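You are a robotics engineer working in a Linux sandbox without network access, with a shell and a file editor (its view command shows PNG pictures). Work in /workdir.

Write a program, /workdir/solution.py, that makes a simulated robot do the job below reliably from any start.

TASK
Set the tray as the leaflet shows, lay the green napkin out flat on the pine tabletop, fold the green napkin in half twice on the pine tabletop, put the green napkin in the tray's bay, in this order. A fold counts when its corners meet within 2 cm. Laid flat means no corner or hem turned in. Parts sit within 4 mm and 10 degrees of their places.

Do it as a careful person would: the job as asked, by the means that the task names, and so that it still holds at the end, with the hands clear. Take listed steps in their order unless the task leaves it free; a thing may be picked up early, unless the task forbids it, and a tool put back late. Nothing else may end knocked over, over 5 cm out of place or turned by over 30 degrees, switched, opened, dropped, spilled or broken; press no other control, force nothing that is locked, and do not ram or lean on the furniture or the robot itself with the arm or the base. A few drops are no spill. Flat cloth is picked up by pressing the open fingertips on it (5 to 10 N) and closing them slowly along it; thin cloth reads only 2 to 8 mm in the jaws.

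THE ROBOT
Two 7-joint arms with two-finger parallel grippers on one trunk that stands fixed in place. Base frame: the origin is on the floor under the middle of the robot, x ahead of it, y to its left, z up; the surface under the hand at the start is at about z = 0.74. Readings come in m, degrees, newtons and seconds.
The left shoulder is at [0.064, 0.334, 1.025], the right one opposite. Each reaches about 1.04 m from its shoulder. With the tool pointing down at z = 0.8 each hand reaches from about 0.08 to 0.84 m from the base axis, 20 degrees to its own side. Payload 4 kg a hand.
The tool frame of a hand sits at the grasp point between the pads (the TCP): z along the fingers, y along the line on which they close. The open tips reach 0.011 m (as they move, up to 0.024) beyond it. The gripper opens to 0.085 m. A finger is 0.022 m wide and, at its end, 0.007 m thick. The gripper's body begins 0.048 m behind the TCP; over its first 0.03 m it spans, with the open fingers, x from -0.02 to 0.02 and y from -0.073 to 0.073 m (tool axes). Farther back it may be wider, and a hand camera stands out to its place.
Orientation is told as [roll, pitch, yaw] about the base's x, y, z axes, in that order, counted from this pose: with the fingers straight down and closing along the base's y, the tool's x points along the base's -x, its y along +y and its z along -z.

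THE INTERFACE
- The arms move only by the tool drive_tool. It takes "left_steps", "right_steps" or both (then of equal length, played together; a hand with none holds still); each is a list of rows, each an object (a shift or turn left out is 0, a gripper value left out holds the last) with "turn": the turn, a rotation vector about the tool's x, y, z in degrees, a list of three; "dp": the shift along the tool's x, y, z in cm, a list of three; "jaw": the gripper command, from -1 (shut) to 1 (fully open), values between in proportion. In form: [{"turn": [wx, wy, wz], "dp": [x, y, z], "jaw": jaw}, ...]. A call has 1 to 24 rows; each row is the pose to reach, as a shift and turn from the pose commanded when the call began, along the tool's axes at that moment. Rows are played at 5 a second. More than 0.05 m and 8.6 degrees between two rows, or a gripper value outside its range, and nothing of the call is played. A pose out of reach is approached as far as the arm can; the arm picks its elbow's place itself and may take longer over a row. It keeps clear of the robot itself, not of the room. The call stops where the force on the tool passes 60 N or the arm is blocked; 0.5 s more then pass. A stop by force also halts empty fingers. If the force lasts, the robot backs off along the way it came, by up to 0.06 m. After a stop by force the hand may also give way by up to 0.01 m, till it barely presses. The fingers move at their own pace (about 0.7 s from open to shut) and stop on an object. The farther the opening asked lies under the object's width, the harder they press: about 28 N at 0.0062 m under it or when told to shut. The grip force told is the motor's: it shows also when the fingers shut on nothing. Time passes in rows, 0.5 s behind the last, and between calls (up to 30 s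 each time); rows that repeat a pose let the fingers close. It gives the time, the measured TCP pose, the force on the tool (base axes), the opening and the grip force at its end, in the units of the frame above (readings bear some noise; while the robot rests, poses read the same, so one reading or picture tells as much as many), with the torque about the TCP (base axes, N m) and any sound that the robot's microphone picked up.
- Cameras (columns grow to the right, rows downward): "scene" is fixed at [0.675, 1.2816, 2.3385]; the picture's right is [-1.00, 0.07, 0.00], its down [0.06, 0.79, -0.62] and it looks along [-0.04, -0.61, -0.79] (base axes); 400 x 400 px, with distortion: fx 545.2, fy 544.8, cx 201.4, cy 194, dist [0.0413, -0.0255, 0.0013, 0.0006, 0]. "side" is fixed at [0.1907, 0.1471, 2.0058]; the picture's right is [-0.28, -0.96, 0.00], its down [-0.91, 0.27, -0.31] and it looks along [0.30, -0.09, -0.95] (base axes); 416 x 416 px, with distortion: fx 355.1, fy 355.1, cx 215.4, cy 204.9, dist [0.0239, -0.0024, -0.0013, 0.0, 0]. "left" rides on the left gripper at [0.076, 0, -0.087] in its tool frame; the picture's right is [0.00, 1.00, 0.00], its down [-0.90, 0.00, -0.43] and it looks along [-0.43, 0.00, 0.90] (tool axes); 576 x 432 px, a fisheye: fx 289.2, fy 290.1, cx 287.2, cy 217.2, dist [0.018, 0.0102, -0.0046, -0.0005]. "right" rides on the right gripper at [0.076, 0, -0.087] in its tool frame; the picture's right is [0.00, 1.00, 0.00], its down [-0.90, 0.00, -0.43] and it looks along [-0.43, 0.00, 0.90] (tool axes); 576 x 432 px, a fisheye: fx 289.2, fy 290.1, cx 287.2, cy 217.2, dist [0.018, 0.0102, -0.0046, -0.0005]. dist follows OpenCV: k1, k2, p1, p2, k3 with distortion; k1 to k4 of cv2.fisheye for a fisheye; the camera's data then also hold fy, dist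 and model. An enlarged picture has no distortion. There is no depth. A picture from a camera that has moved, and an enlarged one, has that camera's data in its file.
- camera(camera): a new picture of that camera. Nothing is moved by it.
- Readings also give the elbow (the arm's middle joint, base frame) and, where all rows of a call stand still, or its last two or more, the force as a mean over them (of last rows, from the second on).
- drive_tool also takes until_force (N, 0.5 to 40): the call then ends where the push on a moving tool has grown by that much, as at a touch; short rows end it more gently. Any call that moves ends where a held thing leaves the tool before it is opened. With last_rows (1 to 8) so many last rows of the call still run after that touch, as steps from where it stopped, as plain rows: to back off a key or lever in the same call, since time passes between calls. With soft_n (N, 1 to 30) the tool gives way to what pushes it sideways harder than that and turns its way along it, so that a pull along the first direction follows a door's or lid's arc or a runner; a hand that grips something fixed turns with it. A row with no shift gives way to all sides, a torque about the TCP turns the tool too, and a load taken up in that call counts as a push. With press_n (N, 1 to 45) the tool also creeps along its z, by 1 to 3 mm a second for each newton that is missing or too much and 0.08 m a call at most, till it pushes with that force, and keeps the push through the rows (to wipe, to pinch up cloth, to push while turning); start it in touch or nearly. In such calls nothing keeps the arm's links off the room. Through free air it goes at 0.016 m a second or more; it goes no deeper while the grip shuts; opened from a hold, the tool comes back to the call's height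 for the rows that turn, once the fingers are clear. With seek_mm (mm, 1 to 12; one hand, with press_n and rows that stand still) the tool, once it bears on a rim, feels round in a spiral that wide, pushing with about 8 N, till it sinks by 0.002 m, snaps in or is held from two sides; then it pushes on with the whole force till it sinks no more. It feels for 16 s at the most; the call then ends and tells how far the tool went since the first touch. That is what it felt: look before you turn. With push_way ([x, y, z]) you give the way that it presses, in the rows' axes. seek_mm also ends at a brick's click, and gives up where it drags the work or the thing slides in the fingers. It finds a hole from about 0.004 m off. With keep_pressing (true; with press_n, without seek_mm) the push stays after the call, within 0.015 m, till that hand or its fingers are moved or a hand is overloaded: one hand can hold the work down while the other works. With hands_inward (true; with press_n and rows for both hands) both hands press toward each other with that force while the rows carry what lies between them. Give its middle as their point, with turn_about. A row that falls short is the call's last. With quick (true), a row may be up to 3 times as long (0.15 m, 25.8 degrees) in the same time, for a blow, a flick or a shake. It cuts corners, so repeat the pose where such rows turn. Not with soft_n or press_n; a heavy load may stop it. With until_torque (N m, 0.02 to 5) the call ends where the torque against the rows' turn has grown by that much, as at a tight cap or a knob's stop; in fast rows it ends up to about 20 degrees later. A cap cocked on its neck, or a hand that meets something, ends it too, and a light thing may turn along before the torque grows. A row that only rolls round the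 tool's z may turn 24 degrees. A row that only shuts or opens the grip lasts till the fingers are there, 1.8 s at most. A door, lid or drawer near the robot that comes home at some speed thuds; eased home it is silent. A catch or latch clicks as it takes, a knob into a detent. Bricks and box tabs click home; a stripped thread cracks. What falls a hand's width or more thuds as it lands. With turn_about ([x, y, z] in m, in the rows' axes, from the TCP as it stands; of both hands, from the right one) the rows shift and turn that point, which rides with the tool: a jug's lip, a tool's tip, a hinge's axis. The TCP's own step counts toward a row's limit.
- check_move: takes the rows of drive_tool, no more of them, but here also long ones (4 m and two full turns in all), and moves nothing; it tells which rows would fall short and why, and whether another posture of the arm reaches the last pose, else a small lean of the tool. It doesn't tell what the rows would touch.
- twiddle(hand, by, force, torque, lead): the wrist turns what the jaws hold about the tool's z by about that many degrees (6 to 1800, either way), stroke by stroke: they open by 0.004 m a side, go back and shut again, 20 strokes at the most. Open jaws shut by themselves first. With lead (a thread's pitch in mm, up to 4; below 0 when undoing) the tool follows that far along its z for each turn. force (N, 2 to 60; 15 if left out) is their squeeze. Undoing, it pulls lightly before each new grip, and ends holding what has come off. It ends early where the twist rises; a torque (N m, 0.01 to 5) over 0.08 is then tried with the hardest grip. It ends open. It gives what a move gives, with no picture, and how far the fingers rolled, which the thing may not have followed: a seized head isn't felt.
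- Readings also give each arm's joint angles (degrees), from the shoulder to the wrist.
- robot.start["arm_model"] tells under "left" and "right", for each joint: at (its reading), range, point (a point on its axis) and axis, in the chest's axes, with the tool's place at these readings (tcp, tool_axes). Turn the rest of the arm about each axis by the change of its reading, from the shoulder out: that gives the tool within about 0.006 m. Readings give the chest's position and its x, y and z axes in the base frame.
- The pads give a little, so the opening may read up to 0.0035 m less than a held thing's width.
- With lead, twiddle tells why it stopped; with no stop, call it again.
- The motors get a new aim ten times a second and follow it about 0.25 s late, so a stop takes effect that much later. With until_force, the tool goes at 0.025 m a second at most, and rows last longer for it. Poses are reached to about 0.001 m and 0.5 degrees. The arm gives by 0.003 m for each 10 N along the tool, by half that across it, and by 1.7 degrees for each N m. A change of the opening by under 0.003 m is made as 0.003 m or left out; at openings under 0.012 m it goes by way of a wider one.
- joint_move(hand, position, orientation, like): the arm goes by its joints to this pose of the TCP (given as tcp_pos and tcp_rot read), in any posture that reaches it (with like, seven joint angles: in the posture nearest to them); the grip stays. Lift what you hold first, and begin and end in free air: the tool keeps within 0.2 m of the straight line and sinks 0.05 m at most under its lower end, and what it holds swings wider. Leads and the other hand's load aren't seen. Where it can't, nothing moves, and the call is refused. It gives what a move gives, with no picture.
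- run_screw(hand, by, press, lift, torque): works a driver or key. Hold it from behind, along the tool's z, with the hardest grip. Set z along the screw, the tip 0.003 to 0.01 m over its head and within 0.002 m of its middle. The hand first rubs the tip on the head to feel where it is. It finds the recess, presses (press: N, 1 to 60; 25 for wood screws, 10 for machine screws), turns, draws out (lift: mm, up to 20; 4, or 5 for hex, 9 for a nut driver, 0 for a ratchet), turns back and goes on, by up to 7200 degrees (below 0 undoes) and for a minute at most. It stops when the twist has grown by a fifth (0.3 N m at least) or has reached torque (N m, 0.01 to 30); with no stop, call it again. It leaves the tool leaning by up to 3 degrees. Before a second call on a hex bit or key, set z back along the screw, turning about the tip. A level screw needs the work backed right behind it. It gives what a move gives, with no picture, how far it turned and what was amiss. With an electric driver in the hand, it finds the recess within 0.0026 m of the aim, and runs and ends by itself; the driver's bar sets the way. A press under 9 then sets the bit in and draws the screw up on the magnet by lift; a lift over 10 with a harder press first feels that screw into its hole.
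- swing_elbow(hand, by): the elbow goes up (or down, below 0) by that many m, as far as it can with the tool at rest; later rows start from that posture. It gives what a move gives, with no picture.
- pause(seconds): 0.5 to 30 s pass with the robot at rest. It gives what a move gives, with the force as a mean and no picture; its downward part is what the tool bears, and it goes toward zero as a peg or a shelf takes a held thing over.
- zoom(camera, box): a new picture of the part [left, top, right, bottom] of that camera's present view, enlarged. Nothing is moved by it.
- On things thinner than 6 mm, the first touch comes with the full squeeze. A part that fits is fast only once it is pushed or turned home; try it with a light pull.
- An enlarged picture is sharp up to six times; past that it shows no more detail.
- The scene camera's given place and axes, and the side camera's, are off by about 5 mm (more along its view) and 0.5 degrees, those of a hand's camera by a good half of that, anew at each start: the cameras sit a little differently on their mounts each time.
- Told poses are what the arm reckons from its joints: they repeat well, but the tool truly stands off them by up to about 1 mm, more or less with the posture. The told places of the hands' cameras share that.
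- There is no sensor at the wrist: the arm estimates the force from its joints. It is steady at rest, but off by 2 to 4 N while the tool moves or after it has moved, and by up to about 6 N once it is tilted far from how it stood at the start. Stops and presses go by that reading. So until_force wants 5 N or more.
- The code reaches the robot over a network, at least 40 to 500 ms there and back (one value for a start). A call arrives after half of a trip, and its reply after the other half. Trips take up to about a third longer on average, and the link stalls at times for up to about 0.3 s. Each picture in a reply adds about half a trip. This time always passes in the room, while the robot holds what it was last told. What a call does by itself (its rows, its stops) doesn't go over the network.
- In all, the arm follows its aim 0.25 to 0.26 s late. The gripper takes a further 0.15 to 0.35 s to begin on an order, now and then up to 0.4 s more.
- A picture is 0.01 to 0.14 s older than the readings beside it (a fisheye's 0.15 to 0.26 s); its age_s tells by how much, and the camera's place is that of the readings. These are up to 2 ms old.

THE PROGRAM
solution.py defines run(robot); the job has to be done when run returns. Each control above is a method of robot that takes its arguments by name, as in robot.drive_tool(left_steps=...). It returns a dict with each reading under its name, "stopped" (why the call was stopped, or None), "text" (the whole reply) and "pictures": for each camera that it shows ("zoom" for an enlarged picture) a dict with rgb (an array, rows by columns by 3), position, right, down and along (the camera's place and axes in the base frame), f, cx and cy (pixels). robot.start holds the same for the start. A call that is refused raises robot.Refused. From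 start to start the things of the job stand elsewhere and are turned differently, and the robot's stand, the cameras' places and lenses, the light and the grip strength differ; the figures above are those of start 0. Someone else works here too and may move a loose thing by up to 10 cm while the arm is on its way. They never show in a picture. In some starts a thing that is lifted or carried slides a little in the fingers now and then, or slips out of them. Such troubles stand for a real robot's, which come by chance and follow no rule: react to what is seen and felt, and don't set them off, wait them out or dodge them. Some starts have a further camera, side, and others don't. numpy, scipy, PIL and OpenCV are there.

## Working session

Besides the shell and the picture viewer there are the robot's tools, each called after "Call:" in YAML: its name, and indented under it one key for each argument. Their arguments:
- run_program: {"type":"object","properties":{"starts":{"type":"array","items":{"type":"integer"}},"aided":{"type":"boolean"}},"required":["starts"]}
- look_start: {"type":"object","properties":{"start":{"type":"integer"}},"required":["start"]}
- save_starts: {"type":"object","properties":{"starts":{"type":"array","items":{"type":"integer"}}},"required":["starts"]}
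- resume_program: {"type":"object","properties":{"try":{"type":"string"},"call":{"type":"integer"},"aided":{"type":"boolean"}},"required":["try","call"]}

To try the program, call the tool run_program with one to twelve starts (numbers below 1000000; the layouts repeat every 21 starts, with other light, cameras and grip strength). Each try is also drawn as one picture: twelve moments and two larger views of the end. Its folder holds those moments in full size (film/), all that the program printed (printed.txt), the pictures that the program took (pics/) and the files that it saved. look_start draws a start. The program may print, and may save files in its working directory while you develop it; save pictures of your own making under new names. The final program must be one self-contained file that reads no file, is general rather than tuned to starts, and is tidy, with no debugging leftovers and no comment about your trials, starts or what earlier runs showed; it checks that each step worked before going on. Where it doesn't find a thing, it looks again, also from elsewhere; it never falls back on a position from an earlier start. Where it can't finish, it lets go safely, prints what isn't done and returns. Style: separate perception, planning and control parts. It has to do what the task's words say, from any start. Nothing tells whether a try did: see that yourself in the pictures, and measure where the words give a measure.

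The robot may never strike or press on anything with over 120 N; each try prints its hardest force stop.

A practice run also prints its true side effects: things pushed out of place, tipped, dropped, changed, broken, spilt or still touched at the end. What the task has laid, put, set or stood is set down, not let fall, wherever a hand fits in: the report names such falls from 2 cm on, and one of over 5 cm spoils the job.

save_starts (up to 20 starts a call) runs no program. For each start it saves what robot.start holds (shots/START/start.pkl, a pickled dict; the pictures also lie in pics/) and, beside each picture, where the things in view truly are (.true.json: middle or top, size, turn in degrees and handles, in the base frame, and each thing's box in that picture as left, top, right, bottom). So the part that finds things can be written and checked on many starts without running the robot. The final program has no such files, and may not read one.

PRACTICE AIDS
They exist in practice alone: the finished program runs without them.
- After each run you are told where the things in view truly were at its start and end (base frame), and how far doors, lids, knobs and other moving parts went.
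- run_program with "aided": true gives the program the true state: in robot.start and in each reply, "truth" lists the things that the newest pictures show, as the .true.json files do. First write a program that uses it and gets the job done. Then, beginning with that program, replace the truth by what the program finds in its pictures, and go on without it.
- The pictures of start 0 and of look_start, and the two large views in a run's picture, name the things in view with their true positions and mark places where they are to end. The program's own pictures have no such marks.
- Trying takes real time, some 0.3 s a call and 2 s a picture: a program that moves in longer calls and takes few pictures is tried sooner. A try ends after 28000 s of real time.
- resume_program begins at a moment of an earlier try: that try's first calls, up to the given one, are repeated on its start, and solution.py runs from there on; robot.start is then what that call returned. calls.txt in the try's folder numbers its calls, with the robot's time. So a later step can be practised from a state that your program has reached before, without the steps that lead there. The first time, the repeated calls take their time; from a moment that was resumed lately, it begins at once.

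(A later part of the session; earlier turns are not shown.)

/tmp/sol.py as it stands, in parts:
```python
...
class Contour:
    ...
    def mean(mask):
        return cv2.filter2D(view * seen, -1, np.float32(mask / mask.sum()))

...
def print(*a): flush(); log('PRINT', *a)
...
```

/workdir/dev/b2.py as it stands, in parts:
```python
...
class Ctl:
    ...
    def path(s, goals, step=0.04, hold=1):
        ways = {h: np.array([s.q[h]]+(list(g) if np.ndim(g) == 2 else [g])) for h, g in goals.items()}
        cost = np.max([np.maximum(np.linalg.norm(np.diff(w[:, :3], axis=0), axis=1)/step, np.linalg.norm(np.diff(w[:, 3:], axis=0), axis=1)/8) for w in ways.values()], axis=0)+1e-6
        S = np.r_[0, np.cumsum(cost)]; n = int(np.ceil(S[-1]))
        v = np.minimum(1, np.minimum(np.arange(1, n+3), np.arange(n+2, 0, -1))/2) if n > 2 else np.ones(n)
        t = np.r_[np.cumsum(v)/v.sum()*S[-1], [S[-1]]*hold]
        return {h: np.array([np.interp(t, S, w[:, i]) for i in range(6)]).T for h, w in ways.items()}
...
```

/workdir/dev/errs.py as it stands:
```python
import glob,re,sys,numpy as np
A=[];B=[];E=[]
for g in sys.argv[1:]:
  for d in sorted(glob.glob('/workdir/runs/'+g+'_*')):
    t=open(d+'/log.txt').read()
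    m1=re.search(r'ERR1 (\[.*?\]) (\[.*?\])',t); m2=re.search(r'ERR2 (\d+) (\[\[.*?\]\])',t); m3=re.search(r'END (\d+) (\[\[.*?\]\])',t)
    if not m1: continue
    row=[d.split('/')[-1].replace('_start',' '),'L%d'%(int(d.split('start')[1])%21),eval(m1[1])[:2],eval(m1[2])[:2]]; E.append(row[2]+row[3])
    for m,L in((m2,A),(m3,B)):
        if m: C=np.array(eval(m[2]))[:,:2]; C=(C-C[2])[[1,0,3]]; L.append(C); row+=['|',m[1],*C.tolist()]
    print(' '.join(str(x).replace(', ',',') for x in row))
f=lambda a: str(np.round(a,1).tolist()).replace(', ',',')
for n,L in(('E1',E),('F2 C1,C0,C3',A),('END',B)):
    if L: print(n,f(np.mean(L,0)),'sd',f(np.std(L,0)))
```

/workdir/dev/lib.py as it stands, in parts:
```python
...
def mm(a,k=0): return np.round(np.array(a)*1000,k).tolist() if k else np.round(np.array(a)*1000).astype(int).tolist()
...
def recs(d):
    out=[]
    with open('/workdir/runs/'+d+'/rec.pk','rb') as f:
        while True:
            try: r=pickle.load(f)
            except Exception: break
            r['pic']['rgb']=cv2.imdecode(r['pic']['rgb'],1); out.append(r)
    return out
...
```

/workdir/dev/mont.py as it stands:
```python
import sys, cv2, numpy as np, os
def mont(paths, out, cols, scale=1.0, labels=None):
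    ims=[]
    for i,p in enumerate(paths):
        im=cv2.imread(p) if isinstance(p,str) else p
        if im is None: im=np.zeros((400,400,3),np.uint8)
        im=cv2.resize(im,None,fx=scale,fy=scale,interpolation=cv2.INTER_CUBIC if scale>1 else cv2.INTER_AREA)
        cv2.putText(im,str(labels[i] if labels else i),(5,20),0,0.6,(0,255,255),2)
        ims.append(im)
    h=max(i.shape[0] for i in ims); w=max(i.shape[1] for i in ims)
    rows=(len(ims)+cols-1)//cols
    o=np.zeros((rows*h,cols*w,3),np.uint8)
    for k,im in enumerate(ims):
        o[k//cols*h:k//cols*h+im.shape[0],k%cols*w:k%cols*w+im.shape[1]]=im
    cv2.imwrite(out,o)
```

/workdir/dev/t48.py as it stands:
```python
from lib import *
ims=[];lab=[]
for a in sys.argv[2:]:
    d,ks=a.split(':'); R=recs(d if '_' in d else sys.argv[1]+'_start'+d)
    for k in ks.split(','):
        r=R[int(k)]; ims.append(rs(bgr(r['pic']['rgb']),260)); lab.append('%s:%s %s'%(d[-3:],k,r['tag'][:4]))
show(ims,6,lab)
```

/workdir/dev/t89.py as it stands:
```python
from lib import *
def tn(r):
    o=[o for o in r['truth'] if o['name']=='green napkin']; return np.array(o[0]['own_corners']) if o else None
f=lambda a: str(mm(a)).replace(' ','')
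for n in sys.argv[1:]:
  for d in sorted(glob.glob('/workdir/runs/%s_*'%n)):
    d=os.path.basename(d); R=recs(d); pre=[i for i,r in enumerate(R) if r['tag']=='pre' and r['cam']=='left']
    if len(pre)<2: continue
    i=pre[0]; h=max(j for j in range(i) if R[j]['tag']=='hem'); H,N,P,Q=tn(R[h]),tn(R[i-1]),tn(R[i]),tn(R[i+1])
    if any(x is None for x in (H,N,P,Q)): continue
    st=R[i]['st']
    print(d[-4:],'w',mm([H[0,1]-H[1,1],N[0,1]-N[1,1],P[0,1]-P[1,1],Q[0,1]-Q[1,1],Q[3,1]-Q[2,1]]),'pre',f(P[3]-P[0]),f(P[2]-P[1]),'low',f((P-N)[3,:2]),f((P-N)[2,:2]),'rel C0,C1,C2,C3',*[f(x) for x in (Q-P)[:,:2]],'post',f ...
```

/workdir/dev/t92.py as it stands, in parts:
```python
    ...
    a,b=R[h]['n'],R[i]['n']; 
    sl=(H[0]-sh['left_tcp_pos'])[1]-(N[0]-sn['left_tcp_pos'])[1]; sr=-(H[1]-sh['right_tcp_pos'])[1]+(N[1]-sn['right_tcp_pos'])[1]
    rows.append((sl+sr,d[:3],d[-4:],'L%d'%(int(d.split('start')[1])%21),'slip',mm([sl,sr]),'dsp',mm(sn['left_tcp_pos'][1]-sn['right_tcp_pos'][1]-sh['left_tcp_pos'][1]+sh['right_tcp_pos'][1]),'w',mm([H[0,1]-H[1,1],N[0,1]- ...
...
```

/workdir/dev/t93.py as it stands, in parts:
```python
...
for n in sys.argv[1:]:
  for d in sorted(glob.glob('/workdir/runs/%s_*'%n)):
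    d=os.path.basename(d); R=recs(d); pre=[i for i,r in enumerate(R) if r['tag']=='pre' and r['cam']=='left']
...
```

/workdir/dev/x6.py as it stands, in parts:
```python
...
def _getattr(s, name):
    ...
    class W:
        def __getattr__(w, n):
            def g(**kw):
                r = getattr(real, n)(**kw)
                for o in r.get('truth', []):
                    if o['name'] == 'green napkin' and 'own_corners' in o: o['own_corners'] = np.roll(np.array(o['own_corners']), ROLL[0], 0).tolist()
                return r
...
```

Call:
run_program:
  starts: [2331,2334,2340,2343,2345,2348]
  aided: true

```text
start 2331: the program ran to its end; ended at 405 s after 198 calls; force stops 0; side effects: none; picture: runs/058_start2331/film.png
truly, at the start (base frame, m): copper cup middle [0.554, -0.364, 0.76], turned -65.0 degrees; copper cup middle [0.787, -0.336, 0.76], turned 67.0 degrees; salt shaker middle [0.378, -0.365, 0.769], turned -26.0 degrees; pepper shaker middle [0.375, -0.511, 0.769], turned -60.0 degrees; mini white pumpkin middle [0.466, -0.447, 0.76], turned -93.0 degrees; mini orange pumpkin middle [0.437, -0.367, 0.761], turned -81.0 degrees; thanks card middle [0.695, -0.387, 0.776], turned -85.0 degrees; votive candle middle [0.483, -0.529, 0.774], turned 29.0 degrees; votive candle middle [0.536, -0.445, 0.774], turned 42.0 degrees; green napkin middle [0.523, 0.171, 0.74], its own corners [[0.335, 0.346, 0.741], [0.351, -0.007, 0.741], [0.702, 0.003, 0.741], [0.686, 0.355, 0.741]], 100% lying open; pine tabletop top [0.64, 0.0, 0.74], turned -90.0 degrees; tray's bay top [0.484, -0.17, 0.748], turned -90.0 degrees; card block middle [0.695, -0.387, 0.748], turned -85.0 degrees; guest tray middle [0.545, -0.17, 0.753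], turned -90.0 degrees; tray leaflet middle [0.849, -0.05, 0.873], turned -90.0 degrees
truly, at the end (base frame, m): copper cup middle [0.554, -0.364, 0.76], turned -65.0 degrees; copper cup middle [0.787, -0.336, 0.76], turned 67.0 degrees; salt shaker middle [0.378, -0.365, 0.769], turned -26.0 degrees; pepper shaker middle [0.375, -0.511, 0.769], turned -60.0 degrees; mini white pumpkin middle [0.466, -0.447, 0.76], turned -93.0 degrees; mini orange pumpkin middle [0.437, -0.367, 0.761], turned -81.0 degrees; thanks card middle [0.695, -0.387, 0.776], turned -85.0 degrees; votive candle middle [0.483, -0.529, 0.774], turned 29.0 degrees; votive candle middle [0.536, -0.445, 0.774], turned 42.0 degrees; green napkin middle [0.485, -0.175, 0.752], its own corners [[0.394, -0.099, 0.749], [0.391, -0.1, 0.749], [0.407, -0.102, 0.752], [0.411, -0.1, 0.752]], 26% lying open; pine tabletop top [0.64, 0.0, 0.74], turned -90.0 degrees; tray's bay top [0.484, -0.17, 0.748], turned -90.0 degrees; guest tray middle [0.545, -0.17, 0.753], turned -90.0 degrees; tray leaflet middle [0.849, -0.05, 0.873], turned -90.0 degrees; card block middle [0.695, -0.387, 0.748], turned -85.0 degrees

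start 2334: the program ran to its end; ended at 106 s after 44 calls; force stops 0; side effects: none; picture: runs/058_start2334/film.png
truly, at the start (base frame, m): copper cup middle [0.64, -0.374, 0.76], turned 73.0 degrees; copper cup middle [0.725, -0.387, 0.76], turned -166.0 degrees; salt shaker middle [0.552, -0.313, 0.769], turned 109.0 degrees; pepper shaker middle [0.511, -0.372, 0.769], turned -161.0 degrees; mini white pumpkin middle [0.642, -0.237, 0.76], turned 88.0 degrees; mini orange pumpkin middle [0.547, -0.222, 0.761], turned -93.0 degrees; thanks card middle [0.737, -0.261, 0.776], turned -110.0 degrees; votive candle middle [0.477, -0.278, 0.774], turned -119.0 degrees; votive candle middle [0.967, -0.246, 0.774], turned -9.0 degrees; green napkin middle [0.589, 0.269, 0.74], its own corners [[0.392, 0.416, 0.713], [0.443, 0.069, 0.741], [0.789, 0.126, 0.741], [0.726, 0.473, 0.741]], 100% lying open; pine tabletop top [0.74, 0.1, 0.74], turned -90.0 degrees; tray's bay top [0.584, -0.07, 0.748], turned -90.0 degrees; guest tray middle [0.645, -0.07, 0.753], turned -90.0 degrees; card block middle [0.737, -0.261, 0.748], turned -110.0 degrees
truly, at the end (base frame, m): copper cup middle [0.64, -0.374, 0.76], turned 73.0 degrees; copper cup middle [0.725, -0.387, 0.76], turned -166.0 degrees; salt shaker middle [0.552, -0.313, 0.769], turned 109.0 degrees; pepper shaker middle [0.511, -0.372, 0.769], turned -161.0 degrees; mini white pumpkin middle [0.642, -0.237, 0.76], turned 88.0 degrees; mini orange pumpkin middle [0.547, -0.222, 0.761], turned -93.0 degrees; thanks card middle [0.737, -0.261, 0.776], turned -110.0 degrees; votive candle middle [0.477, -0.278, 0.774], turned -119.0 degrees; votive candle middle [0.967, -0.246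, 0.774], turned -9.0 degrees; green napkin middle [0.628, 0.429, 0.74], its own corners [[0.384, 0.444, 0.712], [0.609, 0.183, 0.741], [0.873, 0.414, 0.741], [0.633, 0.673, 0.741]], 100% lying open; pine tabletop top [0.74, 0.1, 0.74], turned -90.0 degrees; tray's bay top [0.584, -0.07, 0.748], turned -90.0 degrees; guest tray middle [0.645, -0.07, 0.753], turned -90.0 degrees; tray leaflet middle [0.943, 0.054, 0.873], turned -89.0 degrees

start 2340: the program ran to its end; ended at 492 s after 203 calls; force stops 0; side effects: none; picture: runs/058_start2340/film.png
truly, at the start (base frame, m): copper cup middle [0.536, -0.495, 0.76], turned -11.0 degrees; copper cup middle [0.706, -0.47, 0.76], turned -20.0 degrees; salt shaker middle [0.562, -0.399, 0.769], turned -147.0 degrees; pepper shaker middle [0.397, -0.317, 0.769], turned 173.0 degrees; mini white pumpkin middle [0.475, -0.363, 0.76], turned 77.0 degrees; mini orange pumpkin middle [0.459, -0.294, 0.761], turned -85.0 degrees; thanks card middle [0.721, -0.319, 0.776], turned -116.0 degrees; votive candle middle [0.447, -0.439, 0.774], turned -134.0 degrees; votive candle middle [0.53, -0.295, 0.774], turned 135.0 degrees; green napkin middle [0.527, 0.245, 0.74], its own corners [[0.425, 0.48, 0.741], [0.301, 0.151, 0.734], [0.623, 0.019, 0.741], [0.75, 0.348, 0.741]], 100% lying open; pine tabletop top [0.64, 0.05, 0.74], turned -90.0 degrees; tray's bay top [0.484, -0.12, 0.748], turned -90.0 degrees; guest tray middle [0.545, -0.12, 0.753], turned -90.0 degrees; card block middle [0.721, -0.319, 0.748], turned -116.0 degrees; tray leaflet middle [0.841, 0.002, 0.873], turned -90.0 degrees
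truly, at the end (base frame, m): copper cup middle [0.536, -0.495, 0.76], turned -11.0 degrees; copper cup middle [0.706, -0.47, 0.76], turned -20.0 degrees; salt shaker middle [0.562, -0.399, 0.769], turned -147.0 degrees; pepper shaker middle [0.397, -0.317, 0.769], turned 173.0 degrees; mini white pumpkin middle [0.475, -0.363, 0.76], turned 77.0 degrees; mini orange pumpkin middle [0.459, -0.294, 0.761], turned -85.0 degrees; thanks card middle [0.721, -0.319, 0.776], turned -116.0 degrees; votive candle middle [0.447, -0.439, 0.774], turned -134.0 degrees; votive candle middle [0.53, -0.295, 0.774], turned 135.0 degrees; green napkin middle [0.478, -0.133, 0.753], its own corners [[0.395, -0.054, 0.749], [0.396, -0.05, 0.749], [0.403, -0.058, 0.751], [0.411, -0.051, 0.752]], 25% lying open; pine tabletop top [0.64, 0.05, 0.74], turned -90.0 degrees; tray's bay top [0.484, -0.12, 0.748], turned -90.0 degrees; guest tray middle [0.545, -0.12, 0.753], turned -90.0 degrees; card block middle [0.721, -0.319, 0.748], turned -116.0 degrees; tray leaflet middle [0.841, 0.002, 0.873], turned -90.0 degrees

start 2343: the program ran to its end; ended at 435 s after 202 calls; force stops 0; side effects: none; picture: runs/058_start2343/film.png
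truly, at the start (base frame, m): copper cup middle [0.52, -0.454, 0.76], turned -143.0 degrees; copper cup middle [0.72, -0.371, 0.76], turned -10.0 degrees; salt shaker middle [0.535, -0.534, 0.769], turned 126.0 degrees; pepper shaker middle [0.333, -0.546, 0.769], turned -28.0 degrees; mini white pumpkin middle [0.335, -0.467, 0.76], turned 98.0 degrees; mini orange pumpkin middle [0.428, -0.431, 0.761], turned -106.0 degrees; thanks card middle [0.657, -0.466, 0.776], turned -91.0 degrees; votive candle middle [0.443, -0.577, 0.774], turned 81.0 degrees; votive candle middle [0.351, -0.399, 0.774], turned 75.0 degrees; green napkin middle [0.473, 0.18, 0.74], its own corners [[0.313, 0.381, 0.741], [0.277, 0.029, 0.741], [0.625, -0.012, 0.741], [0.661, 0.339, 0.741]], 100% lying open; pine tabletop top [0.59, -0.05, 0.74], turned -90.0 degrees; tray's bay top [0.434, -0.22, 0.748], turned -90.0 degrees; guest tray middle [0.495, -0.22, 0.753], turned -90.0 degrees; card block middle [0.657, -0.466, 0.748], turned -91.0 degrees; tray leaflet middle [0.799, -0.1, 0.873], turned -90.0 degrees
truly, at the end (base frame, m): copper cup middle [0.52, -0.454, 0.76], turned -143.0 degrees; copper cup middle [0.72, -0.371, 0.76], turned -10.0 degrees; salt shaker middle [0.535, -0.534, 0.769], turned 126.0 degrees; pepper shaker middle [0.333, -0.546, 0.769], turned -28.0 degrees; mini white pumpkin middle [0.335, -0.467, 0.76], turned 98.0 degrees; mini orange pumpkin middle [0.428, -0.431, 0.761], turned -106.0 degrees; thanks card middle [0.657, -0.466, 0.776], turned -91.0 degrees; votive candle middle [0.443, -0.577, 0.774], turned 81.0 degrees; votive candle middle [0.35, -0.399, 0.774], turned 75.0 degrees; green napkin middle [0.433, -0.244, 0.754], its own corners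 [[0.344, -0.145, 0.757], [0.336, -0.15, 0.759], [0.394, -0.167, 0.752], [0.407, -0.168, 0.75]], 29% lying open; pine tabletop top [0.59, -0.05, 0.74], turned -90.0 degrees; tray's bay top [0.434, -0.22, 0.748], turned -90.0 degrees; guest tray middle [0.495, -0.22, 0.753], turned -90.0 degrees; tray leaflet middle [0.799, -0.1, 0.873], turned -90.0 degrees

start 2345: the program ran to its end; ended at 398 s after 189 calls; force stops 0; side effects: none; picture: runs/058_start2345/film.png
truly, at the start (base frame, m): copper cup middle [0.823, -0.339, 0.76], turned 17.0 degrees; copper cup middle [0.668, -0.323, 0.76], turned -154.0 degrees; salt shaker middle [0.458, -0.374, 0.769], turned 165.0 degrees; pepper shaker middle [0.538, -0.406, 0.769], turned 18.0 degrees; mini white pumpkin middle [0.583, -0.314, 0.76], turned -145.0 degrees; mini orange pumpkin middle [0.517, -0.301, 0.761], turned -81.0 degrees; thanks card middle [0.749, -0.302, 0.776], turned -96.0 degrees; votive candle middle [0.462, -0.507, 0.774], turned 23.0 degrees; votive candle middle [0.672, -0.415, 0.774], turned 179.0 degrees; green napkin middle [0.616, 0.219, 0.74], its own corners [[0.488, 0.442, 0.741], [0.399, 0.1, 0.741], [0.737, 0.006, 0.741], [0.826, 0.347, 0.741]], 100% lying open; pine tabletop top [0.69, 0.05, 0.74], turned -90.0 degrees; tray's bay top [0.534, -0.12, 0.748], turned -90.0 degrees; guest tray middle [0.595, -0.12, 0.753], turned -90.0 degrees; card block middle [0.749, -0.302, 0.748], turned -96.0 degrees
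truly, at the end (base frame, m): copper cup middle [0.823, -0.339, 0.76], turned 17.0 degrees; copper cup middle [0.668, -0.323, 0.76], turned -154.0 degrees; salt shaker middle [0.458, -0.374, 0.769], turned 165.0 degrees; pepper shaker middle [0.538, -0.406, 0.769], turned 18.0 degrees; mini white pumpkin middle [0.583, -0.314, 0.76], turned -145.0 degrees; mini orange pumpkin middle [0.517, -0.301, 0.761], turned -81.0 degrees; thanks card middle [0.749, -0.302, 0.776], turned -96.0 degrees; votive candle middle [0.462, -0.507, 0.774], turned 23.0 degrees; votive candle middle [0.672, -0.415, 0.774], turned 179.0 degrees; green napkin middle [0.539, -0.122, 0.751], its own corners [[0.445, -0.046, 0.75], [0.448, -0.047, 0.749], [0.459, -0.049, 0.751], [0.467, -0.045, 0.751]], 26% lying open; pine tabletop top [0.69, 0.05, 0.74], turned -90.0 degrees; tray's bay top [0.534, -0.12, 0.748], turned -90.0 degrees; guest tray middle [0.595, -0.12, 0.753], turned -90.0 degrees; card block middle [0.749, -0.302, 0.748], turned -96.0 degrees; tray leaflet middle [0.893, -0.025, 0.873], turned -91.0 degrees

start 2348: the program ran to its end; ended at 424 s after 199 calls; force stops 0; side effects: none; picture: runs/058_start2348/film.png
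truly, at the start (base frame, m): copper cup middle [0.58, -0.318, 0.76], turned -48.0 degrees; copper cup middle [0.535, -0.409, 0.76], turned 91.0 degrees; salt shaker middle [0.496, -0.314, 0.769], turned -69.0 degrees; pepper shaker middle [0.403, -0.427, 0.769], turned 131.0 degrees; mini white pumpkin middle [0.776, -0.304, 0.76], turned 150.0 degrees; mini orange pumpkin middle [0.569, -0.244, 0.761], turned -74.0 degrees; thanks card middle [0.696, -0.29, 0.776], turned -114.0 degrees; votive candle middle [0.864, -0.253, 0.774], turned -70.0 degrees; votive candle middle [0.394, -0.342, 0.774], turned 41.0 degrees; green napkin middle [0.488, 0.291, 0.74], its own corners [[0.295, 0.435, 0.707], [0.345, 0.089, 0.741], [0.689, 0.152, 0.741], [0.62, 0.498, 0.741]], 100% lying open; pine tabletop top [0.64, 0.1, 0.74], turned -90.0 degrees; tray's bay top [0.484, -0.07, 0.748], turned -90.0 degrees; guest tray middle [0.545, -0.07, 0.753], turned -90.0 degrees; tray leaflet middle [0.849, 0.05, 0.873], turned -90.0 degrees; card block middle [0.696, -0.29, 0.748], turned -114.0 degrees
truly, at the end (base frame, m): copper cup middle [0.58, -0.318, 0.76], turned -48.0 degrees; copper cup middle [0.535, -0.409, 0.76], turned 91.0 degrees; salt shaker middle [0.496, -0.314, 0.769], turned -69.0 degrees; pepper shaker middle [0.403, -0.427, 0.769], turned 131.0 degrees; mini white pumpkin middle [0.776, -0.304, 0.76], turned 150.0 degrees; mini orange pumpkin middle [0.569, -0.244, 0.761], turned -74.0 degrees; thanks card middle [0.696, -0.29, 0.776], turned -114.0 degrees; votive candle middle [0.864, -0.253, 0.774], turned -70.0 degrees; votive candle middle [0.394, -0.342, 0.774], turned 41.0 degrees; green napkin middle [0.485, -0.076, 0.752], its own corners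 [[0.395, 0.001, 0.75], [0.392, -0.002, 0.749], [0.406, -0.009, 0.752], [0.41, -0.005, 0.752]], 26% lying open; pine tabletop top [0.64, 0.1, 0.74], turned -90.0 degrees; tray's bay top [0.484, -0.07, 0.748], turned -90.0 degrees; guest tray middle [0.545, -0.07, 0.753], turned -90.0 degrees; card block middle [0.696, -0.29, 0.748], turned -114.0 degrees; tray leaflet middle [0.849, 0.05, 0.873], turned -90.0 degrees
```

```bash
cd /workdir; for d in runs/058_*; do echo $d; tail -n +2 $d/log.txt | sed 's/, /,/g' | cut -c1-700; done; python dev/errs.py 058; cd dev; python t89.py 058; python t93.py 058 2>&1 | head -6; python t92.py 058 | cut -c1-60
```

```text
runs/058_start2331
E23 E78 E24 lay_flat k7 | S [204,173] 0.8 [350,348] rag 15 ov [-13,-27] | S [181,348] 0.2 [345,350] rag 13 ov [3,-4] | S [209,352] -1.2 [351,348] rag 13 ov [-26,-27] t100 n44
TURN v3 dy 0 280 M [[-242,3,-30],[-4,-246,1],[248,-3,1],[-3,245,1]] 0.743 M [[-182,-171,1],[164,-180,1],[184,169,1],[-165,180,1]] 0.749 | S [206,353] -4.0 [342,350] rag 17 ov [-39,-20] C [[-165,180,1],[-182,-171,1],[164,-180,1],[184,169,1]] lay_flat k13 | S [205,353] -4.0 [342,351] rag 16 ov [-38,-20] | S [188,352] 0.2 [347,350] rag 14 ov [-6,-12] t153 n72
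first_fold k15 | S [167,348] -0.5 [346,351] rag 15 ov [9,11] | S [164,348] 0.2 [345,349] rag 13 ov [15,13] cnr -17 [-1,4] cnr -14 [0,4] F -10 -11 hem [1.5,1.5]  cnr 248 [0,-1] cnr 244 [-1,1] FL dy 5.7 sk 0.3 cy 3.4 cs -2.0 J -21 -31 28 | S [160,350] 0.2 [176,346] rag 12 ov [-70,-73] ERR1 [7,11,-1] [-3,1,-1] t233 n113
second_fold k23 | S [210,399] 0.2 [340,180] rag 15 ov [-40,-32] | S [163,409] 3.0 [338,179] rag 12 ov [10,9] | S [158,408] 3.0 [336,179] rag 22 ov [15,18] cnr -22 F -8 -2 hem [1.9,2.2]  cnr 238 J 28 -71 50 E12 | S [159,405] 7.8 [177,179] rag 15 ov [-58,-84] ERR2 18 [[-1,-9],[1,9],[2,5],[-3,-4]] t314 n153
put_in_bay k30 | S [152,407] -1.5 [179,177] rag 15 ov [-65,-46] T [0.6,-0.1] 0.1 | S [80,416] 4.0 [178,177] rag 15 ov [12,12] | S [78,417] 4.0 [176,177] rag 20 ov [15,17] cnr -15 F -7 -2 hem [2.2,1.9]  J 28 -70 60 T [0.2,-0.2] 0.2 END 20 [[10,0],[-7,1],[-10,0],[6,-2]] [3,-8] [160,167] 0.78 t405 n198
end t 405.0 cpu 23 elbow y -0.352
runs/058_start2334
E37 lay_flat k7 | S [172,268] 7.5 [352,351] rag 15 ov [22,-20] | S [207,350] 1.0 [347,349] rag 15 ov [-17,-34] t80 n34
TURN v2 dy 80 262 TROUBLE the right hand fell short of its goal: out of reach TROUBLE the right hand fell short of its goal: out of reach
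PRINT The right hand could not be taken clear: the right hand fell short of its goal: out of reach.

PRINT Stopped because the right hand fell short of its goal: out of reach. Not done: laying the napkin flat,the first fold,the second fold,putting the napkin in the bay.
end t 105.6 cpu 8 elbow y -0.428
runs/058_start2340
E47 E53 E56 lay_flat k7 | S [210,244] -23.0 [352,349] rag 14 ov [-106,23] | S [197,350] -4.8 [350,347] rag 12 ov [-28,-3] | S [209,351] -1.2 [349,346] rag 11 ov [-29,-27] t115 n44
  stop 71 lay_flat stopped in row 2 (right hand): the held thing left the tool; the comma
TURN v0 dy 40 262 M [[-245,-3,-22],[3,-244,1],[249,3,1],[-7,245,1]] 0.743 M [[-177,-176,1],[168,-175,1],[180,175,1],[-170,176,1]] 0.747 | S [211,393] -2.2 [344,349] rag 17 ov [-38,-30] C [[-170,176,1],[-177,-176,1],[168,-175,1],[180,175,1]] lay_flat k13 | S [211,393] -2.2 [344,349] rag 17 ov [-38,-30] | S [187,355] 1.5 [344,350] rag 14 ov [-4,-17] t192 n77
first_fold k15 | S [165,348] -1.0 [345,350] rag 15 ov [9,15] | S [165,350] -1.8 [348,351] rag 19 ov [12,16] cnr -19 [-1,2] cnr -12 [3,-3] F -10 -6 hem [1.7,1.7]  cnr 241 [-2,2] cnr 243 [0,-4] FL dy 11.0 sk -4.7 cy 8.4 cs -7.3 J -20 -30 27 | S [156,350] 0.2 [178,351] rag 11 ov [-62,-68] ERR1 [9,5,-1] [-1,-5,0] t288 n118
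second_fold k23 | S [212,392] -2.5 [345,175] rag 7 ov [-43,-31] | S [166,407] 2.8 [344,177] rag 16 ov [11,10] | S [162,408] 2.8 [342,177] rag 18 ov [14,15] cnr -15 F -6 0 hem [1.7,2.0]  cnr 238 J 28 -69 52 E44 | S [153,413] 3.2 [175,180] rag 13 ov [-60,-72] ERR2 18 [[3,-9],[-4,7],[3,3],[0,0]] t383 n158
put_in_bay k30 | S [151,413] -1.5 [180,174] rag 11 ov [-64,-49] T [0.1,-0.2] 0.0 | S [81,423] 5.0 [175,173] rag 9 ov [14,4] | S [73,418] 1.0 [174,173] rag 9 ov [15,17] cnr -14 F -4 1 hem [2.3,2.3]  J 26 -76 58 T [0.1,0.1] 0.1 END 17 [[10,2],[-6,-1],[-5,3],[2,-5]] [-5,-14] [165,170] 0.777 t491 n203
end t 491.7 cpu 23 elbow y -0.3372
runs/058_start2343
E29 E95 E38 lay_flat k7 | S [206,181] -7.8 [350,348] rag 15 ov [-43,-5] | S [184,348] -0.5 [344,347] rag 13 ov [-3,-4] | S [208,350] -0.8 [349,347] rag 12 ov [-26,-27] t106 n44
  stop 48  stopped in row 2 (right hand): the held thing left the tool; the comma
TURN v3 dy -50 282 M [[-238,9,-35],[-5,-239,1],[245,0,1],[-4,230,-35]] 0.744 M [[-181,-172,1],[166,-178,1],[182,172,1],[-169,178,1]] 0.748 | S [206,351] -3.2 [343,348] rag 18 ov [-36,-23] C [[-169,178,1],[-181,-172,1],[166,-178,1],[182,172,1]] lay_flat k13 | S [206,351] -3.2 [342,349] rag 16 ov [-36,-22] | S [190,349] 1.2 [345,347] rag 14 ov [-6,-17] t162 n73
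first_fold k15 | S [166,345] -1.2 [346,349] rag 16 ov [9,13] | S [164,347] -1.0 [346,349] rag 17 ov [13,14] cnr -15 [1,3] cnr -15 [-1,3] F -8 -5 hem [1.5,1.5]  cnr 245 [-1,2] cnr 247 [1,-2] FL dy 8.8 sk -1.0 cy 5.9 cs -3.9 J -31 -18 17 | S [159,347] 0.0 [175,347] rag 10 ov [-67,-71] ERR1 [5,12,-1] [-4,1,-1] t247 n114
second_fold k23 | S [207,418] -0.8 [344,172] rag 10 ov [-36,-32] | S [162,424] 1.8 [342,176] rag 13 ov [11,12] | S [158,424] 1.0 [341,174] rag 13 ov [15,17] cnr -18 F -6 1 hem [2.1,2.1]  cnr 241 J 21 -64 44 E23 | S [157,441] -1.0 [176,177] rag 12 ov [-71,-68] ERR2 21 [[-7,-9],[7,7],[8,3],[-10,0]] t333 n154
put_in_bay k30 | S [151,444] -1.8 [178,175] rag 10 ov [-65,-53] T [0.1,-0.3] -0.1 | S [78,462] 2.0 [177,198] rag 12 ov [12,11] | S [74,451] 3.0 [176,175] rag 12 ov [19,17] cnr -15 F -10 0 hem [2.1,2.5]  J 33 -67 62 T [0.2,-0.3] -0.1 TROUBLE the napkin does not lie within the bay
PRINT Stopped because the napkin does not lie within the bay. Not done: putting the napkin in the bay.
end t 435.0 cpu 23 elbow y -0.3479
runs/058_start2345
  stop 40 lay_flat stopped in row 2 (left hand): the held thing left the tool; the comman
E42 E36 lay_flat k7 | S [248,219] -16.2 [351,349] rag 14 ov [-117,-26] | S [187,301] 0.5 [350,347] rag 13 ov [0,-10] | S [204,302] -1.0 [350,348] rag 17 ov [-20,-21] t104 n46
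  stop 50  stopped in row 2 (left hand): the held thing left the tool; the comman
  stop 55  stopped in row 2 (right hand): the held thing left the tool; the comma
  stop 75 lay_flat stopped in row 2 (left hand): the held thing left the tool; the comman
TURN v1 dy 70 264 M [[-244,-1,-23],[1,-246,1],[249,2,1],[-7,245,1]] 0.743 M [[-178,-176,1],[173,-174,1],[177,177,1],[-173,174,1]] 0.742 | S [212,373] -1.5 [346,351] rag 15 ov [-36,-31] C [[-173,174,1],[-178,-176,1],[173,-174,1],[177,177,1]] lay_flat k14 | S [211,373] -1.5 [346,351] rag 15 ov [-36,-31] | S [186,307] 0.5 [347,351] rag 16 ov [-4,-11] t173 n81
first_fold k16 | S [166,305] -0.5 [346,352] rag 18 ov [12,13] cnr -15 [-2,-1] cnr -8 [2,-4] F -10 -8 hem [1.6,1.6]  cnr 250 [2,0] cnr 247 [0,0] FL dy 13.2 sk -1.7 cy 8.8 cs -6.1 J -33 -7 32 | S [161,307] 0.2 [177,349] rag 12 ov [-70,-74] ERR1 [7,6,-1] [-1,-3,-1] t237 n113
  stop 117 second_fold stopped in row 2 (left hand): the held thing left the tool; the comman
  stop 124 second_fold stopped in row 2 (left hand): the held thing left the tool; the comman
second_fold k23 | S [208,371] -7.2 [339,177] rag 9 ov [-50,-23] | S [160,397] 1.8 [343,178] rag 15 ov [15,16] cnr -18 F -7 -1 hem [2.0,2.4]  cnr 239 J 24 -62 55 E61 | S [151,398] 4.5 [173,181] rag 11 ov [-58,-72] ERR2 19 [[1,-11],[-1,8],[2,4],[-1,-2]] t311 n149
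put_in_bay k29 E67 | S [151,400] -1.0 [181,172] rag 11 ov [-63,-49] T [0.8,-0.2] 0.2 | S [80,407] 3.5 [179,173] rag 11 ov [15,10] cnr -15 F -9 -1 hem [2.7,2.0]  J 22 -71 57 T [-0.0,-0.1] 0.2 END 22 [[12,2],[-10,1],[-7,0],[4,-2]] [6,-6] [172,167] 0.772 t397 n189
end t 397.6 cpu 21 elbow y -0.509
runs/058_start2348
lay_flat k7 | S [168,293] 9.8 [351,349] rag 20 ov [19,-21] | S [216,349] 4.5 [347,349] rag 11 ov [-20,-51] | S [186,351] -0.8 [350,348] rag 13 ov [-3,-4] | S [208,351] 0.2 [349,348] rag 12 ov [-22,-29] t118 n51
  stop 78 lay_flat stopped in row 2 (right hand): the held thing left the tool; the comma
TURN v0 dy 80 266 M [[-241,5,-27],[-5,-247,1],[248,-4,1],[-2,245,1]] 0.744 M [[-178,-172,1],[165,-178,1],[181,174,1],[-169,176,1]] 0.75 | S [210,432] -2.8 [343,350] rag 16 ov [-38,-29] C [[-169,176,1],[-178,-172,1],[165,-178,1],[181,174,1]] lay_flat k14 | S [211,432] -2.8 [344,351] rag 16 ov [-39,-29] | S [180,364] 4.0 [347,351] rag 12 ov [9,-15] | S [209,353] 1.0 [348,350] rag 12 ov [-27,-35] t203 n93
first_fold k17 | S [167,349] -0.5 [347,350] rag 12 ov [10,11] cnr -12 [-2,2] cnr -9 [2,-1] F -9 -4 hem [1.5,1.5]  cnr 252 [0,0] cnr 244 [1,0] FL dy 4.3 sk 2.6 cy 1.7 cs -0.1 J -20 -32 28 | S [161,350] 0.2 [181,347] rag 12 ov [-70,-71] ERR1 [13,7,-3] [-2,-2,-5] t266 n125
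second_fold k24 | S [210,395] -1.0 [343,181] rag 14 ov [-40,-30] | S [164,405] 2.8 [346,181] rag 16 ov [14,14] cnr -15 F -10 1 hem [1.9,1.9]  cnr 246 J 28 -69 52 E51 | S [162,414] 2.0 [175,180] rag 9 ov [-71,-79] ERR2 12 [[-3,-6],[2,5],[5,3],[-4,-3]] t339 n159
put_in_bay k30 E46 | S [150,417] -2.2 [179,177] rag 10 ov [-64,-51] T [-0.1,-0.5] 0.1 | S [77,424] 1.5 [179,177] rag 8 ov [14,15] cnr -12 F -8 0 hem [2.3,1.9]  J 25 -81 56 T [0.1,-0.4] 0.1 END 18 [[9,-1],[-6,5],[-9,2],[5,-5]] [2,-6] [166,167] 0.788 t424 n199
end t 424.2 cpu 22 elbow y -0.3649
058 2331 L0 [7,11] [-3,1] | 18 [-1,4] [-3,-14] [-5,-9] | 20 [3,1] [20,0] [16,-2]
058 2340 L9 [9,5] [-1,-5] | 18 [-7,4] [0,-12] [-3,-3] | 17 [-1,-4] [15,-1] [7,-8]
058 2343 L12 [5,12] [-4,1] | 21 [-1,4] [-15,-12] [-18,-3]
058 2345 L14 [7,6] [-1,-3] | 19 [-3,4] [-1,-15] [-3,-6] | 22 [-3,1] [19,2] [11,-2]
058 2348 L17 [13,7] [-2,-2] | 12 [-3,2] [-8,-9] [-9,-6] | 18 [3,3] [18,-3] [14,-7]
E1 [8.2,8.2,-2.2,-1.6] sd [2.7,2.8,1.2,2.3]
F2 C1,C0,C3 [[-3.0,3.6],[-5.4,-12.4],[-7.6,-5.4]] sd [[2.2,0.8],[5.5,2.1],[5.6,2.2]]
END [[0.5,0.2],[18.0,-0.5],[12.0,-4.8]] sd [[2.6,2.6],[1.9,1.8],[3.4,2.8]]
2331 w [348, 335, 334, 340, 350] pre [34,14,-25] [26,-2,-29] low [0,0] [0,0] rel C0,C1,C2,C3 [26,5] [29,-1] [0,2] [-1,2] post [7,11] [-3,1]
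2340 w [348, 332, 332, 339, 349] pre [38,11,-30] [23,-6,-23] low [0,0] [0,0] rel C0,C1,C2,C3 [29,6] [24,-1] [0,0] [0,0] post [9,5] [-1,-5]
2343 w [350, 328, 329, 338, 349] pre [34,15,-27] [25,-5,-31] low [0,0] [0,0] rel C0,C1,C2,C3 [29,3] [29,-6] [0,0] [0,0] post [5,12] [-4,1]
2345 w [349, 338, 337, 342, 351] pre [32,11,-27] [17,-3,-21] low [2,1] [0,1] rel C0,C1,C2,C3 [23,5] [18,0] [0,0] [-2,0] post [7,6] [-1,-3]
2348 w [348, 337, 338, 341, 350] pre [29,9,-21] [18,-3,-24] low [0,-1] [0,0] rel C0,C1,C2,C3 [16,2] [19,-1] [-1,0] [0,0] post [13,7] [-2,-2]
058 2331 L0 5.7 0.3 3.4 -2.0 H [11, -2, -5] N [10, 0, 3] lowshift [-87,-1] [-95,-1] E [ 7 11] [-3  1] skewerr 5 y 6
058 2340 L9 11.0 -4.7 8.4 -7.3 H [9, -3, 1] N [11, 1, 0] lowshift [-92,2] [-91,3] E [9 5] [-1 -5] skewerr 5 y 0
058 2343 L12 8.8 -1.0 5.9 -3.9 H [9, -2, 0] N [11, 0, 0] lowshift [-90,3] [-90,3] E [ 5 12] [-4  1] skewerr 5 y 6
058 2345 L14 13.2 -1.7 8.8 -6.1 H [10, -3, -2] N [11, 0, 1] lowshift [-91,1] [-94,1] E [7 6] [-1 -3] skewerr 4 y 2
058 2348 L17 4.3 2.6 1.7 -0.1 H [6, 1, 1] N [5, 1, 9] lowshift [-89,0] [-97,0] E [13  7] [-2 -2] skewerr 7 y 3
skew [-0.25  0.06  0.    0.    0.    0.  ] res 0.8 raw 1.2
058 2348 L17 slip [-1,4] dsp -8 w [348,337] [2.3,1.8,0.9,1.7
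058 2345 L14 slip [-2,7] dsp -6 w [349,338] [2.3,1.9,1.0,1.6
058 2331 L0 slip [4,2] dsp -6 w [348,335] [2.2,2.0,0.8,1.6,5
058 2343 L12 slip [3,10] dsp -9 w [350,328] [2.3,2.1,0.9,1.8
058 2340 L9 slip [0,14] dsp -2 w [348,332] [2.7,2.4,1.2,1.9,
```

```bash
cd /workdir/dev
cat > t103.py <<'E'
from lib import *
def tn(r):
    o=[o for o in r['truth'] if o['name']=='green napkin']; return np.array(o[0]['own_corners']) if o else None
f=lambda a: str(mm(a)).replace(' ','')
for n in sys.argv[1:]:
  rows=[]
  for d in sorted(glob.glob('/workdir/runs/%s_*'%n)):
    d=os.path.basename(d); R=recs(d); pre=[i for i,r in enumerate(R) if r['tag']=='pre' and r['cam']=='left']
    if len(pre)<2: continue
    i=pre[1]; h=max(j for j in range(i) if R[j]['tag']=='hem'); H,N,P,Q=tn(R[h]),tn(R[i-1]),tn(R[i]),tn(R[i+1])
    if any(x is None for x in (H,N,P,Q)): continue
    top=lambda C:np.maximum(C[0],C[3])[:2]; low=lambda C:np.maximum(C[1],C[2])[:2]
    tN,tP=(np.array(R[j]['st']['left_tcp_pos'])[:2] for j in (i-1,i))
    row=[(low(H)-top(H))[1],*(low(N)-low(H)),(top(N)-top(H))[1],*(tP-tN),*(low(P)-low(N)),*(top(P)-low(P)),*(top(Q)-top(P)),*(low(Q)-low(P)),*(top(Q)-low(Q))]
    rows.append(row); r=np.array(row)
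    print(d[-4:],'dyH',f(r[0]),'lowarc',f(r[1:3]),'toparc',f(r[3]),'hand',f(r[4:6]),'lowland',f(r[6:8]),'pre',f(r[8:10]),'rel',f(r[10:12]),f(r[12:14]),'p',f(r[14:16]),'uH',f((H[0]-H[3])[:2]),'uQ',f((Q[0]-Q[3])[:2]),'lH',f((H[1]-H[2])[:2]))
  print(n,'mean',f(np.mean(rows,0)),'sd',f(np.std(rows,0)))
E
python t103.py 051 056 058; python t48.py 058 2331:12,13,22,23,25,29 2343:12,22,25,29,33,35
```

```text
2269 dyH -6 lowarc [-94,7] toparc -5 hand [36,4] lowland [0,0] pre [-28,-3] rel [29,1] [0,0] p [1,-2] uH [1,-4] uQ [3,4] lH [-5,-8]
2270 dyH 0 lowarc [-94,0] toparc -2 hand [34,1] lowland [0,0] pre [-29,-1] rel [28,4] [0,0] p [-1,3] uH [7,3] uQ [1,3] lH [-3,-13]
2271 dyH -2 lowarc [-95,-1] toparc -6 hand [35,5] lowland [0,0] pre [-28,2] rel [32,-2] [1,-2] p [3,2] uH [4,7] uQ [-1,14] lH [-3,-14]
2272 dyH -3 lowarc [-95,5] toparc -6 hand [41,4] lowland [0,-1] pre [-25,-2] rel [26,2] [0,1] p [1,-1] uH [1,3] uQ [3,7] lH [-5,-14]
2274 dyH 4 lowarc [-98,-5] toparc -3 hand [26,2] lowland [0,0] pre [-31,0] rel [29,4] [1,-1] p [-3,5] uH [6,3] uQ [-3,7] lH [-3,-14]
2275 dyH -4 lowarc [-89,4] toparc -6 hand [40,2] lowland [0,0] pre [-31,-4] rel [32,0] [0,0] p [1,-4] uH [3,-7] uQ [4,-4] lH [-6,-3]
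2276 dyH -2 lowarc [-93,-3] toparc -6 hand [35,-5] lowland [0,0] pre [-28,-6] rel [29,3] [0,0] p [1,-3] uH [-2,0] uQ [2,5] lH [-3,-10]
2278 dyH -5 lowarc [-94,5] toparc -3 hand [34,4] lowland [0,0] pre [-28,1] rel [29,3] [0,-1] p [1,5] uH [5,3] uQ [0,10] lH [-3,-2]
2280 dyH -2 lowarc [-95,2] toparc -7 hand [28,2] lowland [0,0] pre [-33,-4] rel [30,3] [0,0] p [-3,-1] uH [1,-2] uQ [3,4] lH [-7,-1]
2282 dyH 0 lowarc [-92,-1] toparc -3 hand [31,0] lowland [0,0] pre [-32,-2] rel [28,5] [0,0] p [-4,3] uH [2,1] uQ [2,6] lH [-5,-9]
2284 dyH 0 lowarc [-93,2] toparc -5 hand [38,2] lowland [0,-1] pre [-29,-4] rel [27,1] [0,0] p [-2,-3] uH [3,-2] uQ [2,1] lH [-4,-8]
051 mean [-2,-94,1,-5,35,2,0,0,-29,-2,29,2,0,0,0,0] sd [3,2,4,2,4,3,0,0,2,2,2,2,0,1,2,3]
2292 dyH -3 lowarc [-93,3] toparc -6 hand [36,4] lowland [0,0] pre [-30,-1] rel [28,4] [0,0] p [-2,3] uH [3,3] uQ [3,6] lH [-5,-3]
2294 dyH -7 lowarc [-94,3] toparc -3 hand [41,1] lowland [0,0] pre [-28,2] rel [28,3] [0,0] p [0,5] uH [-3,3] uQ [13,7] lH [-11,-2]
2296 dyH -8 lowarc [-90,3] toparc -2 hand [38,5] lowland [0,0] pre [-30,7] rel [27,1] [0,0] p [-3,8] uH [5,4] uQ [-3,16] lH [-13,-7]
2298 dyH -7 lowarc [-96,3] toparc -4 hand [31,-2] lowland [0,0] pre [-30,-2] rel [29,3] [0,0] p [-1,1] uH [3,2] uQ [4,9] lH [-7,-1]
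2299 dyH -7 lowarc [-98,-4] toparc -6 hand [33,-6] lowland [-2,0] pre [-27,-2] rel [34,5] [0,0] p [7,3] uH [3,4] uQ [-2,12] lH [-7,3]
2300 dyH -4 lowarc [-98,-1] toparc -1 hand [29,-1] lowland [0,0] pre [-30,3] rel [30,3] [1,-1] p [-1,7] uH [5,6] uQ [1,12] lH [-4,-6]
2301 dyH -4 lowarc [-98,-17] toparc -4 hand [37,-24] lowland [-1,0] pre [-23,-7] rel [34,-2] [1,-1] p [10,-8] uH [2,9] uQ [9,13] lH [-10,13]
2302 dyH -12 lowarc [-92,0] toparc -1 hand [47,-7] lowland [0,0] pre [-23,4] rel [32,-1] [0,0] p [9,3] uH [-2,9] uQ [8,11] lH [-6,-2]
2304 dyH -10 lowarc [-94,5] toparc -2 hand [42,3] lowland [0,0] pre [-28,6] rel [28,1] [0,0] p [0,7] uH [-5,3] uQ [9,8] lH [-9,-5]
2305 dyH -6 lowarc [-98,1] toparc -6 hand [33,1] lowland [0,0] pre [-27,0] rel [28,3] [1,0] p [0,3] uH [4,6] uQ [0,11] lH [-5,-8]
2306 dyH -8 lowarc [-91,2] toparc -2 hand [40,-2] lowland [-1,2] pre [-27,0] rel [30,4] [1,0] p [2,4] uH [1,7] uQ [2,10] lH [-7,-4]
2307 dyH -14 lowarc [-92,1] toparc -2 hand [48,-8] lowland [0,0] pre [-27,4] rel [29,3] [0,0] p [2,7] uH [-6,5] uQ [11,9] lH [-10,-1]
056 mean [-8,-95,0,-3,38,-3,0,0,-27,1,30,2,0,0,2,4] sd [3,3,6,2,6,8,1,1,2,4,2,2,0,0,4,4]
2331 dyH 14 lowarc [-92,4] toparc -9 hand [20,14] lowland [0,0] pre [-33,-14] rel [30,3] [0,2] p [-3,-13] uH [10,-7] uQ [2,-5] lH [0,3]
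2340 dyH 17 lowarc [-93,1] toparc -12 hand [28,20] lowland [0,0] pre [-28,-10] rel [28,3] [0,0] p [0,-7] uH [5,-8] uQ [3,-9] lH [-7,4]
2343 dyH 12 lowarc [-92,10] toparc -11 hand [28,21] lowland [11,1] pre [-41,-13] rel [28,6] [2,0] p [-15,-7] uH [11,-4] uQ [3,-9] lH [1,4]
2345 dyH 10 lowarc [-98,7] toparc -10 hand [27,13] lowland [0,0] pre [-28,-14] rel [27,4] [0,0] p [-1,-10] uH [7,-9] uQ [2,-9] lH [-3,5]
2348 dyH 7 lowarc [-94,9] toparc -3 hand [38,16] lowland [1,2] pre [-28,-5] rel [22,-3] [2,0] p [-8,-8] uH [7,-12] uQ [1,-3] lH [-2,2]
058 mean [12,-94,6,-9,28,17,2,1,-32,-11,27,3,1,0,-5,-9] sd [3,2,3,3,6,3,4,1,5,3,3,3,1,1,6,2]
```

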